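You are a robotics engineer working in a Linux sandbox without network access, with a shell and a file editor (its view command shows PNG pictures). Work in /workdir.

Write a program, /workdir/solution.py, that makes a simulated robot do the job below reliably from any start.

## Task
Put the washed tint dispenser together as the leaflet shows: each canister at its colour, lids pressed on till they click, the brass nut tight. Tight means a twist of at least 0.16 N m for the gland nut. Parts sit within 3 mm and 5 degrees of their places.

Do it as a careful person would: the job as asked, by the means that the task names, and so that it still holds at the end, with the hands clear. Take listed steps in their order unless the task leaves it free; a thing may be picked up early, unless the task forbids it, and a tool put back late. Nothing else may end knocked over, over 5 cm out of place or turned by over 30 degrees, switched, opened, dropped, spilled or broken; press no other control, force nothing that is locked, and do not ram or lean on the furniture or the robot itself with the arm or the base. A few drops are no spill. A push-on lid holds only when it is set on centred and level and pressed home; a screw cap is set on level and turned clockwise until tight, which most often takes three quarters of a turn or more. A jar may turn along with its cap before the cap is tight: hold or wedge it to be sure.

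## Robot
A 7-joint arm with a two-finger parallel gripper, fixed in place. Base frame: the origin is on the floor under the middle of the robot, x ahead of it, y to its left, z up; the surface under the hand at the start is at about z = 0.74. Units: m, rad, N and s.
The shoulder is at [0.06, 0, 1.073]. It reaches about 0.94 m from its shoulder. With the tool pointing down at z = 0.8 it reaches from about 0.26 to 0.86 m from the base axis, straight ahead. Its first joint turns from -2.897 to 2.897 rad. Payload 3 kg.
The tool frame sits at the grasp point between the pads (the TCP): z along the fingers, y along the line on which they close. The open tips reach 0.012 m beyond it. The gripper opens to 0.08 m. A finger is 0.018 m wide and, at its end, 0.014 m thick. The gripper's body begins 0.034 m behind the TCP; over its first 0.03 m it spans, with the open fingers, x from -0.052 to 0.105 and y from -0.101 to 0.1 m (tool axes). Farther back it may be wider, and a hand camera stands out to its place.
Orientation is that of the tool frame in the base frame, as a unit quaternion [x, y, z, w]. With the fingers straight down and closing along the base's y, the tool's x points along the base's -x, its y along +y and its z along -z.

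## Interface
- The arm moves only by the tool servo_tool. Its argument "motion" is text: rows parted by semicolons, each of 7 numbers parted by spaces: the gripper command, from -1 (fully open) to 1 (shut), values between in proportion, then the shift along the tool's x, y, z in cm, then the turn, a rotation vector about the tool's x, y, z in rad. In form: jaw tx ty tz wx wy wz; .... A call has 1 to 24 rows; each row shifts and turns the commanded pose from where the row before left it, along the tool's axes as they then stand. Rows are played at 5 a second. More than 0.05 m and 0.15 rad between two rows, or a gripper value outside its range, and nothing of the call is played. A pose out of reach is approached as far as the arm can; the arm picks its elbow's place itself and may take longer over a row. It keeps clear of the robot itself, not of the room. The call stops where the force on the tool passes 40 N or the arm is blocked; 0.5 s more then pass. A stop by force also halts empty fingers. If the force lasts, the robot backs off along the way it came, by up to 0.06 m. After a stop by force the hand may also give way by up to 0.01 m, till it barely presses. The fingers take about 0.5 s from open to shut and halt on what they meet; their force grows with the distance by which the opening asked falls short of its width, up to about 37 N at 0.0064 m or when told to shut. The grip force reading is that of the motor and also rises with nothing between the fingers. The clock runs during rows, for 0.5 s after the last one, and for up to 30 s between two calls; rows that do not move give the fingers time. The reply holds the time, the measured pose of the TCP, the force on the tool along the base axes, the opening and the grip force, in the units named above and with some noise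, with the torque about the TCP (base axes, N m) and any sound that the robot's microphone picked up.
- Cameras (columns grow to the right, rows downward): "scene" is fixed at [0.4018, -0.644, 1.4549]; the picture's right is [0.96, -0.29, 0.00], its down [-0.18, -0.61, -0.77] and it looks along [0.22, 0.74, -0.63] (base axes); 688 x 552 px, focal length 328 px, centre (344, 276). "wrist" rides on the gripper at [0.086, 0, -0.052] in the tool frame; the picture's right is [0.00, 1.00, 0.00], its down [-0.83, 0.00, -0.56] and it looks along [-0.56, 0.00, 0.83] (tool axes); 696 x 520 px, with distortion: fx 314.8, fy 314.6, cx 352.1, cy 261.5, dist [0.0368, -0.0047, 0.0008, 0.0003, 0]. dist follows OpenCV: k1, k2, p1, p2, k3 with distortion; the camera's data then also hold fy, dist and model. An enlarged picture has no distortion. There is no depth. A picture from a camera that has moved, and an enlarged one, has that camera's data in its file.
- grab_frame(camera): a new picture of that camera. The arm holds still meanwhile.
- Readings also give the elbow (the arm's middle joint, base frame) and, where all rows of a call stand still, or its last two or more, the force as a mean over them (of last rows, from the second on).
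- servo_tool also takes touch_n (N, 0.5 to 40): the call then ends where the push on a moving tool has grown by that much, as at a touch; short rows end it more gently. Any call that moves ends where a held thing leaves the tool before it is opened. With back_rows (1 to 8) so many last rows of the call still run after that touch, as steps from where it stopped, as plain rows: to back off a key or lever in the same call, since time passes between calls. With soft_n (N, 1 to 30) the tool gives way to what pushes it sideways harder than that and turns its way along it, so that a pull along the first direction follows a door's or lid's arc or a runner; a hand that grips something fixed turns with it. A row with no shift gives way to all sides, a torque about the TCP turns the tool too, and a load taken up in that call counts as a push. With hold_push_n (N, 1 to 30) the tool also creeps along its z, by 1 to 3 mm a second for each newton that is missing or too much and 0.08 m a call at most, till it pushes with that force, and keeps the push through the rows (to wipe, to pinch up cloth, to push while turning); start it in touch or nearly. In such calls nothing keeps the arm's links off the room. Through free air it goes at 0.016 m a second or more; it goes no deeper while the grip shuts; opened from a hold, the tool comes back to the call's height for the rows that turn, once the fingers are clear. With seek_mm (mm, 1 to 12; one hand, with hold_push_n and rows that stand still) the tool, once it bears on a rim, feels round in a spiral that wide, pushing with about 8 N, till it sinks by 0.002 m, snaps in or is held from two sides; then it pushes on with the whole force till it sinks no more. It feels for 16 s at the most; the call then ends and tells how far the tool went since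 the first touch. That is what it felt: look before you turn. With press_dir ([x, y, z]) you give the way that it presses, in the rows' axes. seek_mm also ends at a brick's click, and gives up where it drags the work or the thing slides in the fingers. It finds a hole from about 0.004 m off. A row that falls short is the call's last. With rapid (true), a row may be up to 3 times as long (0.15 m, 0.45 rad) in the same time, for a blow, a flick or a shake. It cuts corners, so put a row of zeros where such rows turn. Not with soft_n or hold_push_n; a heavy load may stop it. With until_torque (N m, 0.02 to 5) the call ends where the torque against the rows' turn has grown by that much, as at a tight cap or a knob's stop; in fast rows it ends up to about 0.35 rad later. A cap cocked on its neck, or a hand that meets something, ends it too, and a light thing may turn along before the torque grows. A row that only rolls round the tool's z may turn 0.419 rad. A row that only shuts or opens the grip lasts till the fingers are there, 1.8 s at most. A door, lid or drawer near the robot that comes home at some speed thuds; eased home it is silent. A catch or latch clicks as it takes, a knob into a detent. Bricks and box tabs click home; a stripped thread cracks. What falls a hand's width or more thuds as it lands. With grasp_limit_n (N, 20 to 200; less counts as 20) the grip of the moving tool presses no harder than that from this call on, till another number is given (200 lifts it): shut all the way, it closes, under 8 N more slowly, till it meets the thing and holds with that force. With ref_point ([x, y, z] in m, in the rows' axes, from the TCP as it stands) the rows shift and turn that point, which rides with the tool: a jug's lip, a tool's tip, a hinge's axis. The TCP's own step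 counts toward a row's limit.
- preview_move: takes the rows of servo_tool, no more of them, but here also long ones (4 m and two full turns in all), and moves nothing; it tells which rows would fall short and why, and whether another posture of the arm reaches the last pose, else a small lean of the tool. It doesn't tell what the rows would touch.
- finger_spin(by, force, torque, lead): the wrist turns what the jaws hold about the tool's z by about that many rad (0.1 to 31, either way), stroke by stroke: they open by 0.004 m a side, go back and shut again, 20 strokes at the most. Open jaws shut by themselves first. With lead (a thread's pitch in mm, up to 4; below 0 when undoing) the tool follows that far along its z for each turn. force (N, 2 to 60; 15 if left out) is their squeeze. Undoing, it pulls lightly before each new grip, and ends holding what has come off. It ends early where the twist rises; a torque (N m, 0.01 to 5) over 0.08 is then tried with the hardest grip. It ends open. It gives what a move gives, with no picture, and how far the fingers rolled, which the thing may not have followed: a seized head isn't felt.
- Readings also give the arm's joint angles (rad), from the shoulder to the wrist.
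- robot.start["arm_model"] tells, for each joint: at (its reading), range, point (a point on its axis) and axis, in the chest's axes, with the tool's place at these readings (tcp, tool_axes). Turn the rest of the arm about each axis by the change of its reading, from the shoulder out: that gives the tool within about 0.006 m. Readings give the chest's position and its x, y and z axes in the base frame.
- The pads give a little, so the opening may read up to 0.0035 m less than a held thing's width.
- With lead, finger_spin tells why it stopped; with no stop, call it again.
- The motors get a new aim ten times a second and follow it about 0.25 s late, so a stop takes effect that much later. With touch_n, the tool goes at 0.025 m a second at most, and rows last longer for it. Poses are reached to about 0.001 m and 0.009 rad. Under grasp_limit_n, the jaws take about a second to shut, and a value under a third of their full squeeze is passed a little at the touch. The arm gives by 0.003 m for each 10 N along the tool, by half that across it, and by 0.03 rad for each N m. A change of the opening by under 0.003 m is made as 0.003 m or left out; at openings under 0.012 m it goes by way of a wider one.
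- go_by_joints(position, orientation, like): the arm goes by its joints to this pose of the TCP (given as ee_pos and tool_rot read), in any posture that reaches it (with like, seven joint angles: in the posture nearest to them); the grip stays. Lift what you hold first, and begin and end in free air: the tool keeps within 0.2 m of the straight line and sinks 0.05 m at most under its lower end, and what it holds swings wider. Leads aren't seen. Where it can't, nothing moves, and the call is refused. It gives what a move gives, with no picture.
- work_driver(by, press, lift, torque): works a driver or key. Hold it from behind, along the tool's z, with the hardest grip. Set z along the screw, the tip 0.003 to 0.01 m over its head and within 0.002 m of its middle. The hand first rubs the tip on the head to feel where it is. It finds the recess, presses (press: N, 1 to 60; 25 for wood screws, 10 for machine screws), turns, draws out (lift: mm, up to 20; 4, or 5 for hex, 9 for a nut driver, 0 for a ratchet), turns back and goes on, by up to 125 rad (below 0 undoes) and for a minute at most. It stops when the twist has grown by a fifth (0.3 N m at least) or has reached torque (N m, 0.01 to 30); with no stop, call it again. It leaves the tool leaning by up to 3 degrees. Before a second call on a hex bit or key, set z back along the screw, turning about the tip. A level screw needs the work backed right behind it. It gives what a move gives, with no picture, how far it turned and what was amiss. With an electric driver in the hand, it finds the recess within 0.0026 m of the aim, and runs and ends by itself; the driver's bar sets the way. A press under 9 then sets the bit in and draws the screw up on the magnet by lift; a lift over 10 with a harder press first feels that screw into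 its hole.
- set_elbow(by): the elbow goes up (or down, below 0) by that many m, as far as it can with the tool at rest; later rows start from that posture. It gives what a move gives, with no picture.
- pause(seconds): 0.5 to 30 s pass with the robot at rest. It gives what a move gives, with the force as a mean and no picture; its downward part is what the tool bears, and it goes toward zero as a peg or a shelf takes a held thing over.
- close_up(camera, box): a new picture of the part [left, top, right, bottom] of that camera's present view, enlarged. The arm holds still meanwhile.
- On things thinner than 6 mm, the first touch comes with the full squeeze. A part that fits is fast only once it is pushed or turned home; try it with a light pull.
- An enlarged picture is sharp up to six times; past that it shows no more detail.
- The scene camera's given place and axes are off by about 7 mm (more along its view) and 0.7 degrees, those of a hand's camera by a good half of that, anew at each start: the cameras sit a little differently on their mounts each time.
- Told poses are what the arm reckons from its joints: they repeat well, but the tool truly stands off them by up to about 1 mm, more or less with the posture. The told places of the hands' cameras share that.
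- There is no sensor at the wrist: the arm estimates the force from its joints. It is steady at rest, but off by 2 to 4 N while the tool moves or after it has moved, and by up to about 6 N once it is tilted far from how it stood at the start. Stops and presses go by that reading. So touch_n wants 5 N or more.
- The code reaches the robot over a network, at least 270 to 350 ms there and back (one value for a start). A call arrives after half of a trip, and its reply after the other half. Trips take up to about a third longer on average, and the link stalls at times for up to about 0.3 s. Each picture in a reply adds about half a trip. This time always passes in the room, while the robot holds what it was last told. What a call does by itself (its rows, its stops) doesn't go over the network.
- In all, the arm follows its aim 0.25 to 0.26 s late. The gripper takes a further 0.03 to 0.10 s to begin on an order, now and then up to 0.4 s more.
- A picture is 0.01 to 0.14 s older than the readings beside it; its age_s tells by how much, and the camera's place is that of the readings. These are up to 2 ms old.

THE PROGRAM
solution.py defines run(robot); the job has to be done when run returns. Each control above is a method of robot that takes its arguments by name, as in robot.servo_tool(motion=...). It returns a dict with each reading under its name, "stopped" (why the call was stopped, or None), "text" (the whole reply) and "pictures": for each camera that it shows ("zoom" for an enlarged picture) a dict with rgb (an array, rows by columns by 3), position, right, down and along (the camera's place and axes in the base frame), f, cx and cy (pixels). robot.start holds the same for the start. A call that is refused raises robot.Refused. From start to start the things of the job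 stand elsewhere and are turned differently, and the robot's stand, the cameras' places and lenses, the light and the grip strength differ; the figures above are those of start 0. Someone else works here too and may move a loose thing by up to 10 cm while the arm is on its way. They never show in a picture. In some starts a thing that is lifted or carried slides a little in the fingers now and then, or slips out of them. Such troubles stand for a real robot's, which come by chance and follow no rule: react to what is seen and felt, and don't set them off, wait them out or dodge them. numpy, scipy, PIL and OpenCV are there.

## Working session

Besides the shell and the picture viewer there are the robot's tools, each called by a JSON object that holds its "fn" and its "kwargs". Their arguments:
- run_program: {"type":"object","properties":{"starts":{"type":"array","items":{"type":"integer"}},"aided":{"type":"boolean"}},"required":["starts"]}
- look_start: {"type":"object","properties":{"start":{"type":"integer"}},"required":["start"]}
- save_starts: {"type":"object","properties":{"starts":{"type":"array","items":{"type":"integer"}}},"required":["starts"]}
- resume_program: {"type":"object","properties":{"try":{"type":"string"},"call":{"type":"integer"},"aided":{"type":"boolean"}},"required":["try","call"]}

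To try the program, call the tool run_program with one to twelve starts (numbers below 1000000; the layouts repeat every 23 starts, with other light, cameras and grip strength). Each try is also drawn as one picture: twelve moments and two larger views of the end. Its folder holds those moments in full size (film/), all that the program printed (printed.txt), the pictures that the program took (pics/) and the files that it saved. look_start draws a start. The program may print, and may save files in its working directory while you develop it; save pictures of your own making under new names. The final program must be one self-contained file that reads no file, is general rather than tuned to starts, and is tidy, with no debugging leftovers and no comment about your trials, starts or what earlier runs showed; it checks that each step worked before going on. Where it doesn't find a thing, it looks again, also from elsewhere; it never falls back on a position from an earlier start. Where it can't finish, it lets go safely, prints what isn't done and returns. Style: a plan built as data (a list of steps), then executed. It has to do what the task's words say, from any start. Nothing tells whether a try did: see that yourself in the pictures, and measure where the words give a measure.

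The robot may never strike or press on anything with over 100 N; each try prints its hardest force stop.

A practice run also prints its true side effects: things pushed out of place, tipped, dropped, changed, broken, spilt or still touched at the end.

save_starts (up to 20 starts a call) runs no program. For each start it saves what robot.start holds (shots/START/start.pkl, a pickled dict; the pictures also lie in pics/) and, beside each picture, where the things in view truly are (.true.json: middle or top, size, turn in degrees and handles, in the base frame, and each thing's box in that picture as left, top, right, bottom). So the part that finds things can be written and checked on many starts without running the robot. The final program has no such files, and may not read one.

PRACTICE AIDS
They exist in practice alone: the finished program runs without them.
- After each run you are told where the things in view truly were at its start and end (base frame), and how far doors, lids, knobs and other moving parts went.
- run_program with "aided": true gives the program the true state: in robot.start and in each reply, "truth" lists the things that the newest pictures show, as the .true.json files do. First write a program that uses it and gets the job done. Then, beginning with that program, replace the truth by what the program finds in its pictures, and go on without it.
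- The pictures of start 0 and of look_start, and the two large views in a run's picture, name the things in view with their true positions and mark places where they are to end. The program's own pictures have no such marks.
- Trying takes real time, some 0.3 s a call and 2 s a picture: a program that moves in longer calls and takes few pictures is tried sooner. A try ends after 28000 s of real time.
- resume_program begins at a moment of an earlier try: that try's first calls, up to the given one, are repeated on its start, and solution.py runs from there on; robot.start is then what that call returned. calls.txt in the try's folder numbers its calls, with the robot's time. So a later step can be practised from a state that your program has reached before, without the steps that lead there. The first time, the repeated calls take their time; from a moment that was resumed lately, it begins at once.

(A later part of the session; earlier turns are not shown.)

```bash
cd /workdir; cat src/e_bench.py
```

```text
# ---------------------------------------------------------------- what is known of the table

SEATS = {**RING_ALONG, 'barrel': BARREL_ALONG}
DECK_ALONG, DECK_HALF_WIDTH = (-0.182, 0.108), 0.04
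SPOUT_END = 0.063
WORKPLACE = 0.47      # how far out in front of the dispenser the table is taken to go
STRAY_PROOF = 0.42    # share of the outline that has to show of a part out of its pose
FLANK_TINT = 1.55     # how much deeper a colour shows on a flank than on a narrow rim
CLOSE_VIEWS = ((-1.2, 0.0, 0.96), (0.0, 0.35, 0.97), (0.0, -0.35, 0.97), (1.2, 0.0, 0.96))    # turn, tilt, height
SURVEY = ([(along, 0.27, 0.0, -0.2) for along in np.linspace(-0.25, 0.3, 4)]                    # along, out, turn, tilt
          + [(along, 0.09, 0.0, -0.1) for along in np.linspace(0.36, -0.3, 7)]
          + [(along, -0.03, np.pi, -0.45) for along in np.linspace(-0.28, 0.38, 6)])


class Bench:
    """The dispenser, the parts and the other things on the table, as the hand's camera finds them."""

    def __init__(self, arm):
        self.arm, self.mount = arm, np.zeros(7)
        self.parts, self.fixed, self.blocked = [], [], []
        self.origin = self.angle = self.grey = self.corner = self.clutter = None

    def spot(self, along, out=0.0, z=DECK):
        """A place by its distance along the row of rings and out in front of it."""
        return at_height(self.origin + along * heading(self.angle) + out * heading(self.angle + np.pi / 2), z)

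    def along_and_out(self, point):
        return (point - self.origin) @ heading(self.angle), (point - self.origin) @ heading(self.angle + np.pi / 2)

    def look(self):
        readings = self.arm.read(self.arm.robot.pause(seconds=0.5))
        return View({**readings, **self.arm.robot.grab_frame(camera='wrist')}, self.mount)

    def look_from(self, point, turn, tilt):
        self.arm.travel(point, azimuth(point) + turn, tilt)
        return self.look()

    def look_at(self, point, turn, tilt, z):
        yaw = azimuth(point) + turn
        eye, sight = attitude(yaw, tilt) @ CAMERA_PLACE, attitude(yaw, tilt) @ CAMERA_SIGHT
        self.arm.travel(point - eye + sight * (z + eye[2] - point[2]) / sight[2], yaw, tilt)
        return self.look()

    def find_dispenser(self):
        for way in (None, 0.0, 0.7, -0.7, 1.3, -1.3):
            view = View(self.arm.robot.start, self.mount) if way is None else self.look_from(0.42 * heading(way) + 1.12 * UP, 0, 0)
            _, centre, _ = spot_dispenser(view, (0.55, 0.1), 0.6)
            view = self.look_at(centre, 0, -0.1, 1.06)
            score, self.origin, self.angle = spot_dispenser(view, centre, 0.2)
            if score > 2:
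                return view
        raise Trouble('the dispenser was not found')

    def survey(self):
        """Finds the dispenser, calibrates the camera on it, and maps the parts and whatever else stands about."""
        views = [self.find_dispenser()]
        views += [self.look_at(self.spot(-0.04), *pose) for pose in CLOSE_VIEWS]
        self.arm.travel(at_height(self.arm.aim, TRAVEL), self.arm.yaw, self.arm.tilt)
        views += [self.look_from(self.spot(along, out, 1.07), turn, tilt) for along, out, turn, tilt in SURVEY]
        self.digest(views)
        self.arm.height_error = self.mount[6]
        self.arm.read(self.arm.reply)
        self.arm.aim_here()

    def digest(self, views):
        for _ in range(2):
            numbers, share = calibrate(views, self.origin, self.angle)
            self.origin, self.angle, self.mount = at_height(numbers, DECK), numbers[2], numbers[3:]
            for view in views:
                view.remount(self.mount)
        if share < 0.4:
            raise Trouble('the dispenser does not look as it should')
        plain = [self.spot(along, out) for along in (-0.125, -0.115) for out in (-0.025, -0.01, 0.01, 0.025)]
        self.grey = np.median([view.tint(plain) for view in views[:5]], 0)
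        self.fixed = [(self.spot(along), 0.030, DECK + RING_HEIGHT) for along in RING_ALONG.values()]
        self.fixed += [(self.spot(BARREL_ALONG, out), 0.0045, DECK + 0.035) for out in np.linspace(0.015, SPOUT_END, 17)]
        self.fixed += [(self.spot(BARREL_ALONG), 0.0135, DECK + 0.07)]
        sighted = {(part.kind, *part.foot.round(2)): part for view in views for part in self.notice(view)}
        note('SURVEY', share, len(self.parts), len(sighted), *(f'{p.kind.name}{np.round(self.along_and_out(p.foot), 2)}' for p in self.parts if len(self.parts) != 11))
        columns = [*self.fixed, *(column for part in sighted.values() for column in part.columns())]
        self.corner = self.origin[:2] - MAP_CELL * MAP_CELLS / 2
        heights = relief(views, columns, self.corner, MAP_CELLS, MAP_CELL)
        heights[(heights < TABLE + 0.008) | (heights < cv2.dilate(self.height_map(self.fixed), np.ones((7, 7))) + 0.02)] = 0
        heights = cv2.dilate(heights, np.ones((3, 3)))
        _, patch, sizes, _ = cv2.connectedComponentsWithStats(np.uint8(heights > 0))
        self.clutter = cv2.dilate(heights * (sizes[patch, cv2.CC_STAT_AREA] > 30), np.ones((3, 3)))

    def height_map(self, columns):
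        """The deck and these columns as heights over the table's plan."""
        def cell(point):
            return tuple(np.int32(np.rint(16 * (point[:2] - self.corner) / MAP_CELL))[::-1])

        heights = np.zeros((MAP_CELLS, MAP_CELLS), np.float32)
        corners = [self.spot(along, side * DECK_HALF_WIDTH) for along, side in zip(np.repeat(DECK_ALONG, 2), (-1, 1, 1, -1))]
        cv2.fillPoly(heights, [np.array([cell(corner) for corner in corners])], DECK, shift=4)
        for middle, radius, top in sorted(columns, key=lambda column: column[2]):
            cv2.circle(heights, cell(middle), int(16 * radius / MAP_CELL), float(top), -1, shift=4)
        return heights

    def room(self, without, seat=None):
        """The room for a hand that handles a part; at a seat, what stands in that seat is left out."""
        columns = [*self.fixed, *(column for part in self.parts if part is not without for column in part.columns())]
        heights = self.height_map([column for column in columns if seat is None or apart(column[0], seat) > 0.008])
        return Room(np.maximum(heights, self.clutter), self.corner)

    def free_spots(self, room):
        """The places in front of the dispenser that have most room round them."""
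        spots = np.array([self.spot(along, out, TABLE) for along in np.arange(-0.15, 0.21, 0.05) for out in np.arange(0.15, 0.41, 0.05)])
        spots = spots[[0.36 < apart(spot, SHOULDER) < 0.68 and all(apart(spot, other) > 0.08 for other in self.blocked) for spot in spots]]
        free = np.minimum(room.free_round(spots), WORKPLACE - self.along_and_out(spots)[1])
        return [spots[index] for index in np.argsort(-free)[:5] if free[index] > 0.06]

    def on_deck(self, point):
        along, out = self.along_and_out(point)
        return DECK_ALONG[0] < along < DECK_ALONG[1] and abs(out) < DECK_HALF_WIDTH

    def way_out(self, part):
        """The level shift that takes a part out from under the spout."""
        along, out = self.along_and_out(part.foot)
        away = part.foot - self.spot(BARREL_ALONG, min(out, SPOUT_END) - 0.002, part.foot[2])
        lack = max(radius for radius, *_ in part.kind.shape.drums) + 0.011 - np.linalg.norm(away)
        return away / np.linalg.norm(away) * max(lack, 0) * (out > 0)

    def screens(self, spot):
        """The known things that may hide one that stands at a spot."""
        return [piece for part in self.parts if 0.02 < apart(part.middle, spot) < 0.15 for piece in part.pieces()]

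    def in_sight(self, view, part):
        """Whether a view ought to show a good deal of a part."""
        return len(outline(view, *part.pieces()[0], self.screens(part.middle))[0]) > 60

    def locate(self, views, part):
        """A loose part as views show it near its place, and the share of its outline that was met."""
        def moved(numbers):
            *shift, turn, lean = np.pad(numbers, (0, 5 - len(numbers)))
            return Part(part.kind, part.foot + shift, way=part.way + turn, lean=part.lean + lean)

        spread = (0.004, 0.004, 0.002, 0.05, 0.04) if part.on_side else (0.003, 0.003)
        numbers, share = fit(views, lambda numbers, _: moved(numbers).pieces(), np.zeros(len(spread)), spread,
                             (0.004, 0.004, *REACHES) if part.stray else REACHES, self.screens(part.middle))
        return moved(numbers), share

    def relocate(self, view, part):
        """As locate, but from several guesses for a part that may have rolled or whose two rims are easily mixed up."""
        reach = 0.005 if part.stray else 0.002 * part.kind.upturned
        nudges = [0, *(reach * heading(angle) for angle in range(6) if reach)]
        return max((self.locate([view], replace(part, foot=part.foot + nudge)) for nudge in nudges), key=lambda entry: entry[1])

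    def sign_share(self, views, part):
        sign, others = part.kind.sign or part.kind.shape, [*part.pieces(), *self.screens(part.middle)]
        return fit(views, lambda foot, _: [(sign, foot, part.axes)], part.foot, (1e-5,) * 3, (0.0006,), others)[1]

    def seen_at(self, part, view):
        """Where a view shows a part on its seat, at whatever height, or None."""
        around = [(Shape(((radius, 0, top - DECK),)), middle, EYE) for middle, radius, top in self.fixed if apart(middle, part.foot) < 0.008]
        others = [*self.screens(part.foot), *around, (part.kind.guide, at_height(part.foot, DECK), EYE)]
        fits = [fit([view], lambda foot, _: [(part.kind.shape, foot, EYE)], part.foot + rise * UP, (0.002, 0.002, 0.003), others=others)
                for rise in (0, -0.003, 0.003, -0.006, 0.006)]
        foot, share = max(fits, key=lambda entry: entry[1] - 10 * abs(entry[0][2] - part.foot[2]))
        note('sits', share, foot - part.foot)
        return foot if share > 0.5 and apart(foot, part.foot) < 0.003 else None

    def sightings(self, part):
        """Where a part shows on its seat from one side after another."""
        return (self.seen_at(part, self.look_at(part.foot, turn, tilt, z)) for turn, tilt, z in CLOSE_VIEWS)

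    def standing(self, view, kinds):
        """The places where a view shows the marks of these kinds, as parts."""
        middle, maps = view.eye + 0.2 * view.axes[:, 2], {}
        for kind in kinds:
            z, radii, plain = kind.mark
            points = grid(middle, 0.24, TABLE + z)
            score = maps[kind.mark] = maps[kind.mark] if kind.mark in maps else roundness(view, points, radii)[0]
            for near in points[(score > 0.3) & (score == cv2.dilate(score, np.ones((15, 15))))]:
                tint = view.tint([near + plain * heading(angle) for angle in np.arange(0, 2 * np.pi, 0.25)]) - self.grey
                if apart(tint, kind.tint) < kind.tint[2] and not self.on_deck(near):
                    yield Part.standing(kind, near)

    def lying(self, views, kind, spot, lean):
        """The different parts of this kind and lean that the edges near a spot trace best."""
        points, shifts, guesses = grid(spot, 0.15, Part.lying(kind, spot, 0, lean).middle[2]), np.arange(-34, 35, 2), []
        grains = [gaussian_filter(edge_grain(view, points)[0], 0.8) for view in views]
        for way in np.radians(np.arange(0, 360, 5)):
            piece = Part.lying(kind, spot, way, lean).pieces()[0]
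            score = sum(likeness(view, *piece, points, grain, shifts) for view, grain in zip(views, grains)) / len(views)
            shift = CELL * np.array([*shifts[list(np.unravel_index(score.argmax(), score.shape))], 0])
            guesses.append((score.max(), Part.lying(kind, spot + shift, way, lean)))
        best = []
        for score, part in sorted(guesses, key=lambda guess: -guess[0]):
            if score > 0.24 and all(apart(part.middle, other.middle) > 0.02 or np.cos(part.way - other.way) < 0 for other in best):
                best.append(part)
        return best[:6]

    def stray(self, views, kind):
        """The likeliest part of this kind that has fallen over or stands without its stand, or None."""
        def facing(spot):
            clear = (view for view in views if view.inside(view.project(spot)) and not behind_fingers(view, spot[None])[0])
            return sorted(clear, key=lambda view: apart(view.eye, spot))[:5]

        def rated(guesses):
            for guess in guesses:
                near = facing(guess.middle)
                if len(near) > 1 and room.free_round(guess.middle[None])[0] > 0:
                    part, share = self.locate(near, guess)
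                    tint = (np.median([view.tint(part.back()) for view in near], 0) - self.grey) / FLANK_TINT
                    note('stray', part.middle, part.way, part.lean, share, self.sign_share(near, part), tint)
                    if share > STRAY_PROOF and apart(tint, part.kind.tint) < part.kind.tint[2]:
                        yield share + self.sign_share(near, part), part

        room = self.room(None)
        spots = [self.spot(along, out, TABLE) for along in np.arange(-0.35, 0.36, 0.1) for out in np.arange(-0.15, 0.46, 0.1)]
        found = list(rated(part for view in views if kind.stand for part in self.standing(view, [bare(kind)])))
        for lean in kind.fall.leans:
            if not any(score > 1.1 + 0.4 * (kind.shape is CANISTER) for score, _ in found):
                found += rated(part for spot in spots if facing(spot) for part in self.lying(facing(spot), bare(kind), spot, lean))
        return max(found, key=lambda entry: entry[0], default=(0, None))[1]

    def notice(self, view):
        """Brings the list of loose parts up to date with a view. Returns the parts that it shows."""
        for part in self.parts:
            part.doubt += not part.seat and apart(part.middle, view.eye) < 0.16 and self.in_sight(view, part)
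        marked = [self.relocate(view, guess) for guess in self.standing(view, (*KINDS.values(), *UPTURNED))]
        strays = [self.relocate(view, part) for part in self.parts if part.stray]
        found = [(share, part) for part, share in marked
                 if share > part.kind.proof and self.sign_share([view], part) > part.kind.sign_proof]
        found += [(share, part) for part, share in strays if share > STRAY_PROOF]
        for _, part in sorted(found, key=lambda entry: (entry[1].kind.upturned, entry[0])):
            self.parts = [other for other in self.parts if other.seat or apart(other.middle, part.middle) > 0.03] + [part]
        self.parts = [part for part in self.parts if part.doubt < 2]
        return [part for _, part in found if part in self.parts]

    def search(self, kind):
        """Goes over the table again till a loose part of this kind shows, standing or else fallen."""
        views = []
        for along, out, turn, tilt in SURVEY:
            views.append(self.look_from(self.spot(along, out, 1.07), turn, tilt))
            if any(part.kind.name == kind.name for part in self.notice(views[-1])):
                return
        part = kind.fall and self.stray(views, kind)
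        if not part:
            raise Trouble('it was not found')
        self.parts.append(part)
```

```bash
cd /workdir; cat src/f_job.py
```

```text
# ---------------------------------------------------------------- the work

TILTS = np.linspace(-0.9, 0.8, 18)
TURNS = np.radians(np.arange(-97.5, 190, 7.5))
CLEAR = 0.95            # height of the grasp point at which the hand is over all that stands on the deck
CARRY = 0.915           # height of a carried part's foot
MOST_TILT = 1.05
LEAST_GAP = 0.0015
SEATED = 0.002          # how far over its place a part may stop
LID_HOME = 0.066        # height of a clicked lid over the deck
NUT_GRASP = 0.0805      # height of the grasp point over the deck for turning the nut, with the palm just over the rod
NUT_TIGHT = 0.060       # height of the tight nut over the deck
NUT_TORQUE = 0.25       # well over the twist asked for, since the arm only estimates it
MOST_TURN = 40.0
ATTEMPTS = 10
REMEDIES = ({'force': 10}, {'force': 10, 'seek_mm': 3}, {'force': 14, 'seek_mm': 3}, {'force': 20})
PLUNGER_REMEDIES = ({'force': 10, 'twist': 0.25}, {'force': 10, 'twist': -0.25}, {'force': 14, 'seek_mm': 3},
                    {'force': 20, 'twist': 0.25}, {'force': 25, 'twist': -0.25})


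def carrying(height):
    """How high the grasp point travels with a part that it holds at this height."""
    return max(CLEAR, CARRY + height)


def pinches(part, goal):
    """Where the fingers may close on a part that is to go to a goal: cost, height and skew."""
    if goal.lean:
        carries = part.kind.fall.carries
        return [(0.8 * abs(np.sin(2 * skew)) + 0.2 * abs(skew) + 10 * abs(height - carries[0][0]), height, skew + turn)
                for height, skew in carries for turn in (0, np.pi)]
    heights, turns = (part.kind.fall.grips, (0, np.pi)) if part.lean else (part.kind.grips, (0,))
    return [(0.1 * rank, height, turn) for rank, height in enumerate(heights) for turn in turns]


def best_yaw(room, skin, part, height, tilt, skew, way_out=np.zeros(3), shunned=()):
    """The cost and yaw of the best way for the hand to stand at a part, to take it out sideways and to rise with it."""
    points = part.grasp_point(height, tilt, skew) + np.outer((0, 0.5, 1) if way_out.any() else 0, way_out)
    top = at_height(points[-1], carrying(height))

    def cost(yaw):
        if not in_reach(top, yaw, tilt):
            return np.inf
        gap = min(room.gap(skin, point, yaw, tilt) for point in points)
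        if gap < LEAST_GAP or (part.lean and part.meets(points[0] + skin @ attitude(yaw, tilt).T)):
            return np.inf
        return (np.exp(-gap / 0.003) + 0.01 * abs(yaw - azimuth(top) - 0.5) + 0.4 * (not wrist_allows(points[0], yaw, tilt))
                + sum(0.5 * np.cos(yaw - other) ** 8 for other in shunned))

    yaws = [yaw_at(top, part.way + skew)] if part.on_side else azimuth(top) + TURNS
    return min((cost(yaw), yaw) for yaw in yaws)


@dataclass(frozen=True)
class Grip:
    """A way to take a part and to put it at a goal."""
    cost: float
    goal: Part = None
    height: float = 0.0
    opening: float = 0.0
    tilt: float = 0.0
    skew: float = 0.0    # at a lying part, the hand's heading against the part's
    yaw: float = 0.0
    goal_yaw: float = 0.0
    dip: float = 0.0     # at the goal, by how much the hand tilts less than with the part upright

    def fits(self, width):
        """Whether shut jaws of this width have the part between them."""
        return self.goal.kind.width - 0.003 < width < self.goal.kind.span(self.skew) + 0.003


class Job:
    """The actions that the steps of the plan are made of. Each raises Trouble where it does not come out right."""

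    def __init__(self, robot):
        self.arm = Arm(robot)
        self.bench = Bench(self.arm)
        self.part = self.grip = self.hold = self.target = None
        self.shunned = []

    def choose_grip(self, part, goal, here, there):
        """The grip that leaves the hand most room, both where the part is and at its goal."""
        kind, best, way_out = part.kind, Grip(np.inf), self.bench.way_out(part)
        slacks = kind.fall.slacks if part.lean > goal.lean + 1 else (0.0,)
        ways = [(cost + 0.25 * tilt ** 2 * (1 + (tilt > 0)) + 0.06 * (spare < 0.01) + slack * (1 + 2 * goal.on_side),
                 tilt, height, spare, skew, slack)
                for tilt, (cost, height, skew), spare, slack in product(TILTS, pinches(part, goal), (0.014, 0.008), slacks)]
        for cost, tilt, height, spare, skew, slack in sorted(ways):
            dip = np.cos(skew) * (goal.lean + slack)
            goal_tilt = tilt + np.cos(skew) * part.lean - dip
            if cost < best.cost and abs(goal_tilt) < MOST_TILT:
                opening, parting = (min(kind.span(skew) + extra, FULL_OPENING) for extra in (spare, 0.008))
                pick, yaw = best_yaw(here, hand_points(opening), part, height, tilt, skew, way_out, self.shunned)
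                if cost + pick < best.cost:
                    put, goal_yaw = best_yaw(there, hand_points(parting), goal, height, goal_tilt, skew)
                    put += 0.5 * max(abs(goal_tilt) - TILTS[-1], 0)
                    if cost + pick + put < best.cost:
                        best = Grip(cost + pick + put, goal, height, opening, tilt, skew, yaw, goal_yaw, dip)
        return best

    def choose_move(self, part):
        """A grip that stands a part on a free spot, or else lays a fallen one there so that it can be stood up next."""
        def best(pairs):
            return min((self.choose_grip(*pair, room, room) for pair in pairs), key=lambda grip: grip.cost, default=Grip(np.inf))

        room, kind = self.bench.room(part), bare(part.kind)
        stands = [Part.standing(kind, spot) for spot in self.bench.free_spots(room)]
        grip = best((part, stand) for stand in stands)
        if part.lean and grip.cost > 0.8:
            beds = [(Part.lying(kind, stand.foot, azimuth(stand.foot) + turn, kind.fall.leans[0]), stand)
                    for stand in stands for turn in (0.5, 1.5)]
            other = best((part, bed) for bed, stand in beds if best([(bed, stand)]).cost < 0.7)
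            grip = other if other.cost + 0.4 < grip.cost else grip
        if part.kind.upturned and grip.cost > 1.2:
            other = best((part, Part.standing(part.kind, stand.foot)) for stand in stands)
            grip = other if other.cost + 0.8 < grip.cost else grip
        return grip

    def make_way(self, step, part):
        """Moves a part that cannot go straight to its seat, or else a neighbour that is in the way."""
        near = [other for other in self.bench.parts if not other.seat and apart(other.middle, part.middle) < 0.15]
        for other in sorted(near, key=lambda other: apart(other.middle, part.middle)):
            self.part, self.grip = other, self.choose_move(other)
            note('move', other.kind.name, other.middle, other.way, other.lean, self.grip.cost, self.grip.skew, self.grip.tilt, self.grip.height)
            if self.grip.cost < np.inf:
                for action in MOVE_ASIDE:
                    action(self, step)
                return
        raise Trouble('there is no room to take it')

    def loose(self, kind):
        return sorted((part for part in self.bench.parts if part.kind.name == kind.name and not part.seat),
                      key=lambda part: apart(part.foot, self.arm.place))

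    def sight(self, kind):
        """Looks down on a loose part of a kind, and returns it."""
        bench = self.bench
        for _ in range(4):
            if not self.loose(kind):
                bench.search(kind)
            expected = self.loose(kind)[0]
            shown = bench.notice(bench.look_at(at_height(expected.middle, TABLE), 0, -0.3, TRAVEL))
            for part in self.loose(kind):
                if part in shown and apart(part.middle, expected.middle) < 0.03:
                    return part
            bench.parts = [part for part in bench.parts if part is not expected]
        raise Trouble('it was not found')

    def find(self, step):
        """Picks a part of the step's kind and a grip that takes it to its seat, making way for that where needed."""
        bench, kind = self.bench, KINDS[step.part]
        goal = Part(kind, bench.spot(SEATS[step.seat]) + kind.rest * UP, step.seat)
        for _ in range(5):
            part = self.sight(kind)
            if not part.lean:
                self.part, self.grip = part, self.choose_grip(part, goal, bench.room(part), bench.room(part, goal.foot))
                if self.grip.cost < np.inf:
                    return
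            self.make_way(step, part)
        raise Trouble('there is no room to take it')

    def follow(self, part):
        view = self.bench.look()
        seen, share = self.bench.relocate(view, part)
        note('locate', share, seen.foot - part.foot, seen.way - part.way, seen.lean)
        if share > 0.3:
            part.foot, part.way, part.lean = seen.foot, seen.way, seen.lean
        elif self.bench.in_sight(view, part):
            self.shunned.append(self.grip.yaw)
            raise Trouble('it is no longer where it was')

    def take(self, step):
        """Comes down on the part, looking on the way that it is still there, and shuts the fingers on it."""
        arm, part, grip, kind = self.arm, self.part, self.grip, self.part.kind
        point = part.grasp_point(grip.height, grip.tilt, grip.skew)
        arm.opening = grip.opening
        arm.travel(at_height(point, TRAVEL), grip.yaw, grip.tilt)
        arm.move(at_height(point, CLEAR), grip.yaw, grip.tilt)
        for floor, pace in ((max(top for *_, top in part.columns()) + 0.025, 0.005), (TABLE, 0.003)):
            self.follow(part)
            point = part.grasp_point(grip.height, grip.tilt, grip.skew)
            arm.shift(at_height(point - arm.place, -0.004))
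            if not arm.sink(arm.place[2] - max(point[2], floor), pace):
                self.shunned.append(grip.yaw)
                raise Trouble('the hand touched something near it')
        if not grip.fits(arm.grip(0)):
            raise Trouble('the fingers did not close on it')
        tilt = np.arcsin(-arm.axes[2, 0]) + np.cos(grip.skew) * part.lean
        self.hold = Hold(kind, (part.foot - arm.place) @ arm.axes @ attitude(0, tilt).T, tilt)
        note('gripped', arm.width, self.hold)

    def lift(self, step):
        arm, bench, part = self.arm, self.bench, self.part
        bench.parts.remove(part)
        if part.kind.stand:
            bench.fixed.append((part.foot, 0.024, TABLE + 0.03))
        way_out, free = bench.way_out(part), 0.034 if part.kind.stand else 0.008
        if way_out.any():
            arm.rise(arm.aim[2] + free)
            arm.move(arm.aim + way_out, step=0.005)
        arm.rise(carrying(self.grip.height))
        if not self.grip.goal.lean:
            self.watch_hold()
        along, out = bench.along_and_out(part.foot)
        if out < -0.02:
            arm.travel(bench.spot(along, 0, arm.aim[2]), arm.yaw, arm.tilt, 0.02)

    def set_down(self, step):
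        """Sets the held part on the table at the grip's goal, and lets go."""
        arm, grip, goal = self.arm, self.grip, self.grip.goal
        tilt = self.hold.tilt - grip.dip
        point = goal.foot - self.hold.pose(np.zeros(3), attitude(grip.goal_yaw, tilt))[1]
        arm.travel(at_height(point, carrying(grip.height)), grip.goal_yaw, tilt, 0.02)
        arm.move(at_height(point, CLEAR), grip.goal_yaw, tilt, 0.02)
        arm.shift(at_height(point - arm.place, -0.004))
        arm.sink(arm.place[2] - point[2] + 0.002, 0.004)
        note('set down', goal.middle, goal.way, goal.lean, self.held_foot() - goal.foot, arm.reply['force'], arm.reply['joint angles'])
        if not grip.fits(arm.width):
            raise Trouble('it slipped out of the fingers')
        if arm.place[2] - point[2] > 0.015:
            self.bench.blocked.append(goal.middle)
            raise Trouble('something is in the way of setting it down')
        arm.grip(arm.width + 0.008)
        self.hold = None
        self.bench.parts.append(goal)
        self.withdraw()

    def put_aside(self, step):
        """Sets the held part down on a free spot instead of at the grip's goal."""
        grip, room = self.grip, self.bench.room(None)
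        kind, skin, tilt = grip.goal.kind, hand_points(grip.opening), self.hold.tilt - grip.dip
        goals = [Part.lying(bare(kind) if kind.stand else kind, spot, azimuth(spot) + 0.5 - grip.skew, grip.goal.lean)
                 for spot in self.bench.free_spots(room)]
        cost, yaw, goal = min(((*best_yaw(room, skin, goal, grip.height, tilt, grip.skew), goal) for goal in goals),
                              key=lambda way: way[0], default=(np.inf, 0, None))
        if cost == np.inf:
            raise Trouble('there is no room to set it down')
        self.grip = replace(grip, goal=goal, goal_yaw=yaw)
        self.arm.rise(carrying(grip.height))
        self.set_down(step)

    def watch_hold(self):
        """A view with the held part's place in it, which follows any slide in the fingers."""
        view = self.bench.look()
        if not self.grip.fits(view.width):
            raise Trouble('it slipped out of the fingers')
        self.hold = self.hold.refitted(view)
        view.held = [self.hold.pose(view.tool, view.tool_axes)]
        return view

    def held_foot(self):
        return self.hold.pose(self.arm.place, self.arm.axes)[1]

    def height_over(self, level):
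        """How far the held part's foot is over a level of its seat."""
        return self.held_foot()[2] - self.target[2] - level

    def line_up(self, step):
        """Looks at the held part and its seat together, and brings the one just over the other."""
        arm, kind, yaw, views = self.arm, self.hold.kind, self.grip.goal_yaw, []
        self.target = self.bench.spot(SEATS[step.seat])
        arm.travel(at_height(self.target, carrying(self.grip.height)), yaw, self.hold.tilt, 0.02)
        for rise in (0.035, 0.009):
            foot = self.target + (kind.mouth + rise) * UP
            arm.move(foot - Rotation.from_rotvec(yaw * UP).apply(self.hold.offset), yaw, self.hold.tilt, 0.02)
            views.append(self.watch_hold())
            before = self.target
            self.target, share = fit(views, lambda foot, _: [(kind.guide, foot, EYE)], at_height(self.target, DECK),
                                     (0.002, 0.002, 0.0005), others=self.bench.screens(self.target))
            note('target', share, self.target - before)
        self.home_in(kind.mouth)

    def home_in(self, level):
        """Steps down to just over a level, each step taking out a part of the miss: the joints stick if they are only nudged."""
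        for count in range(10):
            miss, spare = self.target - self.held_foot(), self.height_over(level) - 0.002
            if (np.hypot(*miss[:2]) < 0.0003 and spare < 0.001) or self.arm.place[2] - self.arm.aim[2] > 0.003:
                break
            self.arm.shift(at_height(miss * (0.6 if count else 1), -np.clip(spare, 0, 0.002)))
        note('miss', count, self.target - self.held_foot())

    def lower(self, step):
        """Lets the part down into its seat. Where it sticks it is pushed, and where it bears on a rim it feels for the hole."""
        arm, kind = self.arm, self.hold.kind
        if kind.rim < kind.mouth and arm.sink(self.height_over(kind.rim) - 0.008, 0.002):
            self.home_in(kind.rim)
        for remedy in PLUNGER_REMEDIES if kind.shape is PLUNGER else REMEDIES:
            done = arm.sink(self.height_over(kind.rest) + 0.0015, 0.002)
            note('lower', done, self.height_over(kind.rest), self.target - self.held_foot(), arm.reply['force'])
            if self.height_over(kind.rest) > SEATED:
                arm.push(**remedy)
                note('REMEDY', remedy, self.height_over(kind.rest), self.target - self.held_foot(), arm.reply['stopped'])
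            if self.height_over(kind.rest) < SEATED or 'snap' in arm.heard:
                return
        if self.height_over(kind.rest) > (0.0045 if kind.shape is NUT else 0.003):
            raise Trouble('it would not go in')

    def release(self, step):
        kind = self.hold.kind
        self.arm.grip(kind.width + 0.008)
        self.part, self.hold = Part(kind, self.target + kind.rest * UP, step.seat), None
        self.bench.parts.append(self.part)

    def press(self, step):
        """Presses the lid home with a fingertip on either side of the shaft."""
        arm, top = self.arm, self.part.foot + self.part.kind.height * UP
        corner = attitude(arm.yaw, arm.tilt) @ [0.009 * np.sign(round(arm.tilt, 1)), 0, 0.012]
        arm.rise(top[2] + 0.02)
        arm.opening = 0.026
        arm.shift(top - corner + 0.004 * UP - arm.place, 0.004)
        arm.sink(0.006, 0.002)
        for force in (18, 26, 34):
            if 'snap' not in arm.heard:
                arm.push(force)
                note('press', force, arm.heard, arm.place + corner - top, arm.reply['force'], arm.reply['stopped'])
        if 'snap' not in arm.heard:
            raise Trouble('it did not click')
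        self.part.foot = self.target + LID_HOME * UP

    def choose_swing(self, point):
        """The tilt at which the hand can turn farthest round the nut, and the yaws from and to which it does."""
        room, skin, swings = self.bench.room(self.part, point), hand_points(self.part.kind.width + 0.008), []
        for tilt in TILTS:
            low = None
            for yaw in azimuth(point) + np.arange(*YAW_RANGE, 0.05):
                free = room.gap(skin, point, yaw, tilt) > 0.005 and in_reach(at_height(point, 0.93), yaw, tilt)
                low = (yaw if low is None else low) if free else None
                if free and yaw - low > 0.3:
                    swings.append((yaw - low - 4 * abs(tilt), tilt, (yaw + low) / 2, min((yaw - low) / 2, 0.95)))
        if not swings:
            raise Trouble('there is no room to turn it')
        _, tilt, middle, half = max(swings)
        return tilt, middle + half, middle - half

    def screw(self, step):
        """Turns the nut down stroke by stroke, till the twist has stopped several strokes in a row."""
        arm, point, width = self.arm, self.target + NUT_GRASP * UP, self.part.kind.width
        tilt, start, end = self.choose_swing(point)
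        note('swing', tilt, start - azimuth(point), end - azimuth(point))
        arm.rise(0.93)
        arm.opening = width + 0.008
        arm.travel(at_height(point, 0.93), start, tilt)
        arm.move(at_height(point, 0.93), start, tilt)
        arm.shift(at_height(point - arm.place, -0.004))
        if not arm.sink(arm.place[2] - point[2], 0.003):
            raise Trouble('the hand touched something near it')
        turned, stops = 0.0, 0
        while stops < 4:
            if turned > MOST_TURN:
                raise Trouble('it does not get tight')
            arm.move(point, start, tilt)
            arm.shift(point - arm.place)
            if abs(arm.grip(0) - width) > 0.003:
                raise Trouble('the fingers did not close on it')
            arm.play(arm.rows_to(arm.aim, end, tilt, 1, 0.1), until_torque=NUT_TORQUE)
            stops = stops + 1 if 'torque' in str(arm.reply['stopped']) else 0
            turned += max(start - arm.yaw, 0.1)
            note('stroke', turned, stops, arm.width, arm.reply['gripper_force'], arm.place - point, arm.reply['force'], arm.reply['ft_torque'])
            arm.grip(width + 0.008)
        self.part.foot = self.target + NUT_TIGHT * UP

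    def check(self, step):
        """Rises from the part, and sees that it sits at its place."""
        arm, bench, part = self.arm, self.bench, self.part
        arm.rise(max(0.93, part.foot[2] + part.kind.height + 0.03))
        arm.grip(FULL_OPENING)
        first = bench.seen_at(part, bench.look())
        self.withdraw()
        if not any(foot is not None and abs(foot[2] - part.foot[2]) < 0.003 for foot in chain([first], bench.sightings(part))):
            raise Trouble('it does not sit at its place')

    def withdraw(self):
        self.arm.rise(CLEAR)
        self.arm.move(drawn_in(at_height(self.arm.aim, TRAVEL), self.arm.yaw, self.arm.tilt), step=0.045)

    def recover(self, step, attempt):
        """Gets clear after a trouble, and sees where the part is. Returns the action to go on from."""
        arm, bench, kind = self.arm, self.bench, KINDS[step.part]
        if self.hold and self.grip.fits(arm.grip(0)):
            if self.grip.goal.seat and attempt % 2:
                arm.rise(carrying(self.grip.height))
                return step.actions.index(Job.line_up)
            self.put_aside(step)
            return 0
        if arm.opening == 0 and arm.width > 0.003:
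            arm.grip(arm.width + 0.008)
        self.hold = None
        self.withdraw()
        arm.grip(FULL_OPENING)
        bench.notice(bench.look_at(at_height(arm.place, TABLE), 0, -0.3, TRAVEL))
        bench.parts = [part for part in bench.parts if (part.kind.name, part.seat) != (kind.name, step.seat)]
        if self.target is not None:
            self.part = Part(kind, self.target + kind.rest * UP, step.seat)
            if any(foot is not None for foot in bench.sightings(self.part)):
                bench.parts.append(self.part)
                return step.actions.index(Job.release) + 1
        return 0

    def do(self, step, first=0):
        self.target, self.shunned, self.arm.heard = None, [], ''
        for attempt in range(ATTEMPTS):
            try:
                for action in step.actions[self.recover(step, attempt) if attempt else first:]:
                    action(self, step)
                return
            except Trouble as trouble:
                print(f'{step}: {trouble}')
                note('TROUBLE', trouble, self.arm.place)
        raise Trouble('it failed again and again')

    def let_go(self, step):
        """Sets down what the hand still holds, and gets clear."""
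        if self.hold and self.arm.width > 0.003:
            self.put_aside(step)
        self.arm.grip(self.arm.width + 0.008)
        self.withdraw()


@dataclass(frozen=True)
class Step:
    part: str
    seat: str
    actions: tuple

    def __str__(self):
        return f'{self.part} ({self.seat} seat)'


MOVE_ASIDE = (Job.take, Job.lift, Job.set_down)
PUT_IN = (Job.find, Job.take, Job.lift, Job.line_up, Job.lower, Job.release)
PLAN = [
    *(Step(f'{colour} canister', colour, (*PUT_IN, Job.check)) for colour in RING_ALONG),
    *(Step('paddle', colour, (*PUT_IN, Job.check)) for colour in RING_ALONG),
    *(Step('lid', colour, (*PUT_IN, Job.press, Job.check)) for colour in RING_ALONG),
    Step('plunger', 'barrel', (*PUT_IN, Job.check)),
    Step('nut', 'barrel', (*PUT_IN, Job.screw, Job.check)),
]


def run(robot):
    job, left = Job(robot), list(PLAN)
    try:
        job.bench.survey()
        while left:
            job.do(left[0])
            left.pop(0)
    except Trouble as trouble:
        print(f'Stopped: {trouble}. Not done: {", ".join(map(str, left))}.')
        try:
            job.let_go(left[0])
        except Trouble as further:
            print(f'The hand is not clear: {further}.')
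```

```bash
cd /workdir; cat build.sh dev/hooks.py dev/resume.py dev/r6.py dev/r5.py dev/sum.sh dev/show.py dev/pic.py dev/ed.py dev/go.sh dev/off.py dev/t24.py dev/d2.py dev/d3.py; ls runs | tail -12; ls runs/*049* | head -40
```

```text
#!/bin/sh
cd /workdir
if [ "$1" = final ]; then cat src/*.py | grep -v '^ *note(' > solution.py; else cat src/*.py dev/hooks.py > solution.py; fi
python -m py_compile solution.py && wc -l solution.py


import pickle, traceback
LOG = open('log.txt', 'w'); REPLIES = []; STATE = []
def fmt(v):
    if isinstance(v, Hold): return '<%.1f %.1f %.1f t%.3f>' % (*(1000 * v.offset), v.tilt)
    if isinstance(v, np.ndarray): return '[' + ' '.join('%.1f' % (1000 * x) for x in v) + ']'
    if isinstance(v, (float, np.floating)): return '%.3f' % v if abs(v) > 0.1 else '%.4f' % v
    return str(v)[:110]
def note(*a): LOG.write('%d ' % len(REPLIES) + ' '.join(fmt(v) for v in a) + '\n'); LOG.flush()
class Spy:
    def __init__(s, robot): s.r = robot; s.start = robot.start; s.Refused = robot.Refused
    def __getattr__(s, name):
        def call(**kw):
            rep = getattr(s.r, name)(**kw)
            REPLIES.append((name, kw, {k: v for k, v in rep.items() if k not in ('pictures', 'text')}))
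            if rep.get('heard'): note('HEARD', rep['heard'])
            return rep
        return call
def wrap(action):
    def inner(job, step):
        STATE.append((len(REPLIES), action.__name__, step.part, step.seat, pickle.dumps(dict(
            parts=[(p.kind.name, p.foot, p.seat) for p in job.bench.parts], poses=[(p.way, p.lean, p.kind is BARE_PLUNGER) for p in job.bench.parts], target=job.target, grip=job.grip and {**job.grip.__dict__, 'goal': job.grip.goal and (job.grip.goal.foot, job.grip.goal.seat)},
            hold=job.hold and (job.hold.offset, job.hold.tilt), part=job.part and job.part.foot))))
        if action.__name__ == 'find': note('=====', step.part, step.seat)
        JOB[:] = [job]
        out = action(job, step)
        if action.__name__ == 'find':
            g = job.grip; note('grip', job.part.foot, 'cost %.2f h%.3f o%.3f t%.1f' % (g.cost, g.height, g.opening, g.tilt), 'turn %.1f %.1f' % (g.yaw - azimuth(job.part.foot), g.goal_yaw - azimuth(job.bench.spot(SEATS[step.seat]))))
        return out
    inner.__name__ = action.__name__
    return inner
JOB = []; WRAPPED = {}
for st in PLAN:
    for a in st.actions: WRAPPED.setdefault(a, wrap(a))
PLAN = [replace(st, actions=tuple(WRAPPED[a] for a in st.actions)) for st in PLAN]
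MOVE_ASIDE = tuple(WRAPPED.get(a, a) for a in MOVE_ASIDE)
for a, w in WRAPPED.items(): setattr(Job, a.__name__, w)
_run = run
def run(robot):
    try: _run(Spy(robot))
    except Exception: print(traceback.format_exc()[-900:])
    finally:
        b = JOB[0].bench if JOB else None
        pickle.dump(dict(model=robot.start.get('arm_model'), replies=REPLIES, state=STATE, bench=b and dict(origin=b.origin, angle=b.angle, mount=b.mount, grey=b.grey, corner=b.corner, fixed=b.fixed, clutter=b.clutter.astype(np.float16))), open('log.pkl', 'wb'))

def restore(robot, run, call):
    import glob
    d = pickle.load(open(glob.glob('/workdir/runs/' + run)[0] + '/log.pkl', 'rb'))
    robot.start['arm_model'] = d['model']
    job = Job(robot); B = job.bench; B.__dict__.update(d['bench']); B.clutter = B.clutter.astype(np.float32)
    if len(B.mount) == 6: B.mount = np.r_[B.mount, B.origin[2] - DECK]
    job.arm.height_error = B.mount[6]; job.arm.read(job.arm.reply); job.arm.aim_here()
    entry = [e for e in d['state'] if e[0] <= call][-1]; st = pickle.loads(entry[4])
    B.parts = [Part(KINDS[n], f, seat) for n, f, seat in st['parts']]
    index = [i for i, s in enumerate(PLAN) if (s.part, s.seat) == entry[2:4]][0]; kind = KINDS[entry[2]]
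    if st['grip']: st['grip'].pop('side', 0)
    job.target = st['target']; job.grip = st['grip'] and Grip(**{**st['grip'], 'goal': st['grip']['goal'] and Part(kind, *st['grip']['goal'])}) if st['grip'] and 'goal' in st['grip'] else None; job.hold = st['hold'] and Hold(kind, *st['hold'])
    if st['part'] is not None:
        job.part = ([p for p in B.parts if np.allclose(p.foot, st['part'])] or [Part(kind, st['part'])])[0]
    jaw = [float(kw['motion'].split()[0]) for n, kw, r in d['replies'][:call] if n == 'servo_tool'][-1]
    job.arm.opening = (1 - jaw) / 2 * FULL_OPENING
    JOB[:] = [job]
    return job, index, [a.__name__ for a in PLAN[index].actions].index(entry[1])
def go_on(job, index, first):
    step = PLAN[index]
    target = job.target
    class Keep(Job):
        target = property(lambda s: s._t, lambda s, v: setattr(s, "_t", target if v is None else v))
    job.__class__ = Keep; job.do(step, first); target = job.target; job.__class__ = Job; job.target = target
    for step in PLAN[index + 1:]: job.do(step)
def _run(robot):
    job, index, first = restore(robot, '047_start42', 408)
    job.target = None; job.bench.fixed.pop(); job.bench.parts = [p for p in job.bench.parts if p.kind.name != 'blue canister']; job.hold = None
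    for step in PLAN[index:index + 1]: job.do(step)
def _run(robot):
    job, index, first = restore(robot, '043_start36', 788)
    job.target = None
    for step in PLAN[index:]: job.do(step)
#!/bin/sh
cd /workdir; for d in runs/$1_*; do echo "== $d"; grep -E "SURVEY|TROUBLE|REMEDY|move|set down|GAVE|thud" $d/log.txt | cut -c1-150 | head -${2:-12}; done
import pickle,sys,glob
d=pickle.load(open(glob.glob('/workdir/runs/'+sys.argv[1])[0]+'/log.pkl','rb'))
for i in range(int(sys.argv[2]),min(int(sys.argv[3]),len(d['replies']))):
    n,kw,r=d['replies'][i]
    if n=='grab_frame': print(i+1,'pic'); continue
    m=kw.get('motion','').split(';'); k={a:b for a,b in kw.items() if a not in('motion','position','orientation','like')}
    print(i+1,n[:5],len(m),' '.join('%.2f'%float(v) for v in m[0].split()),k,r['ee_pos'],'F',r['force'],'w',r['gripper_width'],r['joint angles'] if len(sys.argv)>4 else '',(r['stopped'] or '')[:90])
import sys,glob,pickle,os,cv2,numpy as np
run=glob.glob('/workdir/runs/'+sys.argv[1])[0]; R=pickle.load(open(run+'/log.pkl','rb'))['replies']
fr=[i+1 for i,r in enumerate(R) if r[0]=='grab_frame']
fs=sorted((f for f in glob.glob(run+'/pics/*_wrist.png') if '/000_' not in f),key=lambda f:int(os.path.basename(f).split('_')[0]))
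F=dict(zip(fr,fs[-len(fr):])); box=[int(v) for v in sys.argv[2].split(',')]; ims=[]
for c in map(int,sys.argv[3:]):
    k=max(i for i in fr if i<=c); im=cv2.imread(F[k])[box[1]:box[3],box[0]:box[2]]; im=cv2.resize(im,None,fx=box[4]/10,fy=box[4]/10,interpolation=cv2.INTER_CUBIC)
    cv2.putText(im,str(k),(5,18),0,0.6,(0,255,0),2); ims.append(im)
n=max(1,1500//ims[0].shape[1]); n=min(n,len(ims)); ims+=[ims[0]*0]*(-len(ims)%n)
cv2.imwrite('/tmp/a.png',np.vstack([np.hstack(ims[i:i+n]) for i in range(0,len(ims),n)]))
def edit(p,*pairs):
    s=open(p).read()
    for a,b in pairs:
        assert s.count(a)==1,(p,a,s.count(a)); s=s.replace(a,b)
    open(p,'w').write(s)
def between(p,a,b,new):
    s=open(p).read(); i=s.index(a); j=s.index(b,i) if b else len(s); open(p,'w').write(s[:i]+new+s[j:])
#!/bin/sh
cd /workdir; n=$1; shift
cat src/*.py dev/off.py > /tmp/x$n.py; sed '/^if __name__/,$d' dev/t5.py >> /tmp/x$n.py; cat dev/t$n.py >> /tmp/x$n.py; python /tmp/x$n.py "$@"
import glob, json, sys, time, os
sys.path.insert(0,'/workdir/dev')
from mont import mont
np.set_printoptions(precision=4, suppress=True, linewidth=170)
def load(path):
    pic=json.load(open(path[:-4]+'.json')); pic['rgb']=cv2.imread(path)[:,:,::-1].copy(); return pic
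CAMERA_AXES = np.array([[0.0, -0.827, -0.5622], [1.0, 0.0, 0.0], [0.0, -0.5622, 0.827]])
def fake(pic,width):
    A=Rotation.from_matrix(np.c_[pic['right'],pic['down'],pic['along']]@CAMERA_AXES.T)
    return {'pictures':{'wrist':pic},'ee_pos':pic['position']-A.apply(CAMERA_PLACE),'tool_rot':A.as_quat(),'gripper_width':width}
def views_of(run,mount=np.zeros(7),width=0.08):
    out=[]
    for f in sorted(glob.glob(run+'/pics/*_wrist.png')):
        pic=load(f); v=View(fake(pic,width),mount); v.rgb=pic['rgb']; v.name=os.path.basename(f); out.append(v)
    return out
def truth_of(s):
    out={}
    for c in ('scene','wrist'):
        for t in json.load(open(f'/workdir/shots/{s%23}/pics/000_{c}.true.json'))['things']: out[(t['name'],tuple(t['centre']))]=t
    return list(out.values())
def draw(v,pieces,im=None,others=(),k=1):
    im=cv2.resize(v.rgb,None,fx=k,fy=k,interpolation=cv2.INTER_CUBIC) if im is None else im
    for shape,foot,axes in pieces:
        P,T=outline(v,shape,foot,axes,others)
        for u in v.project(foot+P@axes.T): cv2.circle(im,tuple(np.int32(np.round(((u+0.5)*k-0.5)*16))),14,(0,255,0),-1,cv2.LINE_AA,4)
    return im
RUNS={int(r.split('start')[1]):r for r in sorted(glob.glob('/workdir/runs/02[01]_*'))}
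import pickle
class Try:
    def __init__(s,run):
        s.dir=glob.glob(f'/workdir/runs/{run}')[0]; d=pickle.load(open(s.dir+'/log.pkl','rb')); s.R=d['replies']; s.S=[(*e[:4],pickle.loads(e[4])) for e in d['state']]; s.b=d['bench']
        if len(s.b['mount'])==6: s.b['mount']=np.r_[s.b['mount'],s.b['origin'][2]-DECK]
        s.frames=[i for i,r in enumerate(s.R) if r[0]=='grab_frame']; s.files=dict(zip(s.frames,sorted((f for f in glob.glob(s.dir+'/pics/*_wrist.png') if '/000_' not in f),key=lambda f:int(os.path.basename(f).split('_')[0]))))
    def reading(s,i):
        while 'ee_pos' not in s.R[i][2]: i-=1
        return s.R[i][2]
    def view(s,i):
        pic=load(s.files[i]); v=View({**s.reading(i),'pictures':{'wrist':pic}},s.b['mount']); v.rgb=pic['rgb']; return v
    def bench(s,call):
        B=Bench(None); B.__dict__.update(s.b); B.clutter=B.clutter.astype(np.float32)
        st=[e for e in s.S if e[0]<=call][-1][4]; B.parts=[Part(KINDS[n],f,seat) for n,f,seat in st['parts']]; return B,st
def note(*a): pass
def note(*a):
    if a[0]=='stray' and a[4]>0.40: print('     ',a[1].round(3),'%.2f %.2f share %.2f sign %.2f'%a[2:6],a[6].round(2))
for run,name,call in [a.split(':') for a in sys.argv[1:]]:
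    T=Try(run); B,_=T.bench(int(call)); V=[T.view(i) for i in T.frames if i<int(call)][-17:]; t=time.time()
    p=B.stray(V,KINDS[name.replace('_',' ')]); print(run,name,'%.0fs'%(time.time()-t),p and (p.middle.round(3),round(p.way,2),round(p.lean,2)),flush=True)
def _run(robot):
    job = Job(robot); arm, bench = job.arm, job.bench; bench.survey()
    rng = np.random.default_rng(int(1e4 * abs(bench.mount[0] * 1e3))); todo = []
    def drop(job, step):
        if not todo: return
        todo.pop()
        goal = at_height(bench.spot(SEATS[step.seat]), arm.aim[2]); f = rng.uniform(0.05, 0.5)
        rows = arm.rows_to(arm.aim + f * (goal - arm.aim), arm.yaw + f * (job.grip.goal_yaw - arm.yaw), arm.tilt, 0.02)[-22:]
        text = '; '.join(' '.join('%.5f' % v for v in (1 if i < len(rows) - 2 else 1 - 2 * (job.hold.kind.width + 0.01) / 0.08, *r)) for i, r in enumerate(rows))
        arm.read(robot.servo_tool(motion=text)); arm.aim_here(); note('DROP', arm.place); raise Trouble('dropped')
    for step in PLAN[:-1]:
        if step.part == 'lid': continue
        todo[:] = [1]
        try: job.do(replace(step, actions=(*step.actions[:3], drop, *step.actions[3:])))
        except Trouble as t:
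            note('GAVE UP', step); job.let_go(step)
ATTEMPTS = 4
def _run(robot):
    job = Job(robot); arm, bench = job.arm, job.bench; bench.survey()
    rng = np.random.default_rng(int(1e4 * abs(bench.mount[0] * 1e3)))
    for n in range(12):
        name = ('lid', 'nut')[n % 2]; step = Step(name, 'yellow' if name == 'lid' else 'barrel', ())
        try:
            for k in range(3):
                try:
                    job.shunned = []; job.find(step); job.take(step); job.lift(step); break
                except Trouble as t:
                    note('TROUBLE', t); job.target = None; job.recover(step, 0)
                    if k == 2: raise
            goal = at_height(bench.spot(SEATS[step.seat]), arm.aim[2]); f = rng.uniform(0.0, 0.3)
            if rng.uniform() < 0.5: rows = arm.rows_to(arm.aim + f * (goal - arm.aim), arm.yaw + f * (job.grip.goal_yaw - arm.yaw), arm.tilt, 0.02)[-22:] + STILL[:1]
            else: rows = STILL * 2
            text = '; '.join(' '.join('%.5f' % v for v in (1 if i < len(rows) - 2 else 1 - 2 * (job.hold.kind.width + rng.uniform(0.003, 0.01)) / 0.08, *r)) for i, r in enumerate(rows))
            arm.read(robot.servo_tool(motion=text)); arm.aim_here(); note('DROP', name, arm.place)
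            job.target = None; job.recover(step, 0); note('DROPPED', [(p.kind.name, p.middle.round(3), round(p.lean, 2)) for p in bench.parts if p.kind.name == name][-1:])
        except Trouble as t:
            note('GAVE UP', name, t)
047_start42
047_start43
047_start44
048_start42
049_start12
049_start17
049_start22
049_start23
049_start33
049_start36
049_start42
049_start9
runs/049_start12:
calls.txt
film.png
log.pkl
log.txt
printed.txt
solution.py

runs/049_start17:
calls.txt
film.png
log.pkl
log.txt
printed.txt
solution.py

runs/049_start22:
calls.txt
film.png
log.pkl
log.txt
printed.txt
solution.py

runs/049_start23:
calls.txt
film.png
log.pkl
log.txt
printed.txt
solution.py

runs/049_start33:
calls.txt
film.png
log.pkl
log.txt
printed.txt
solution.py
```

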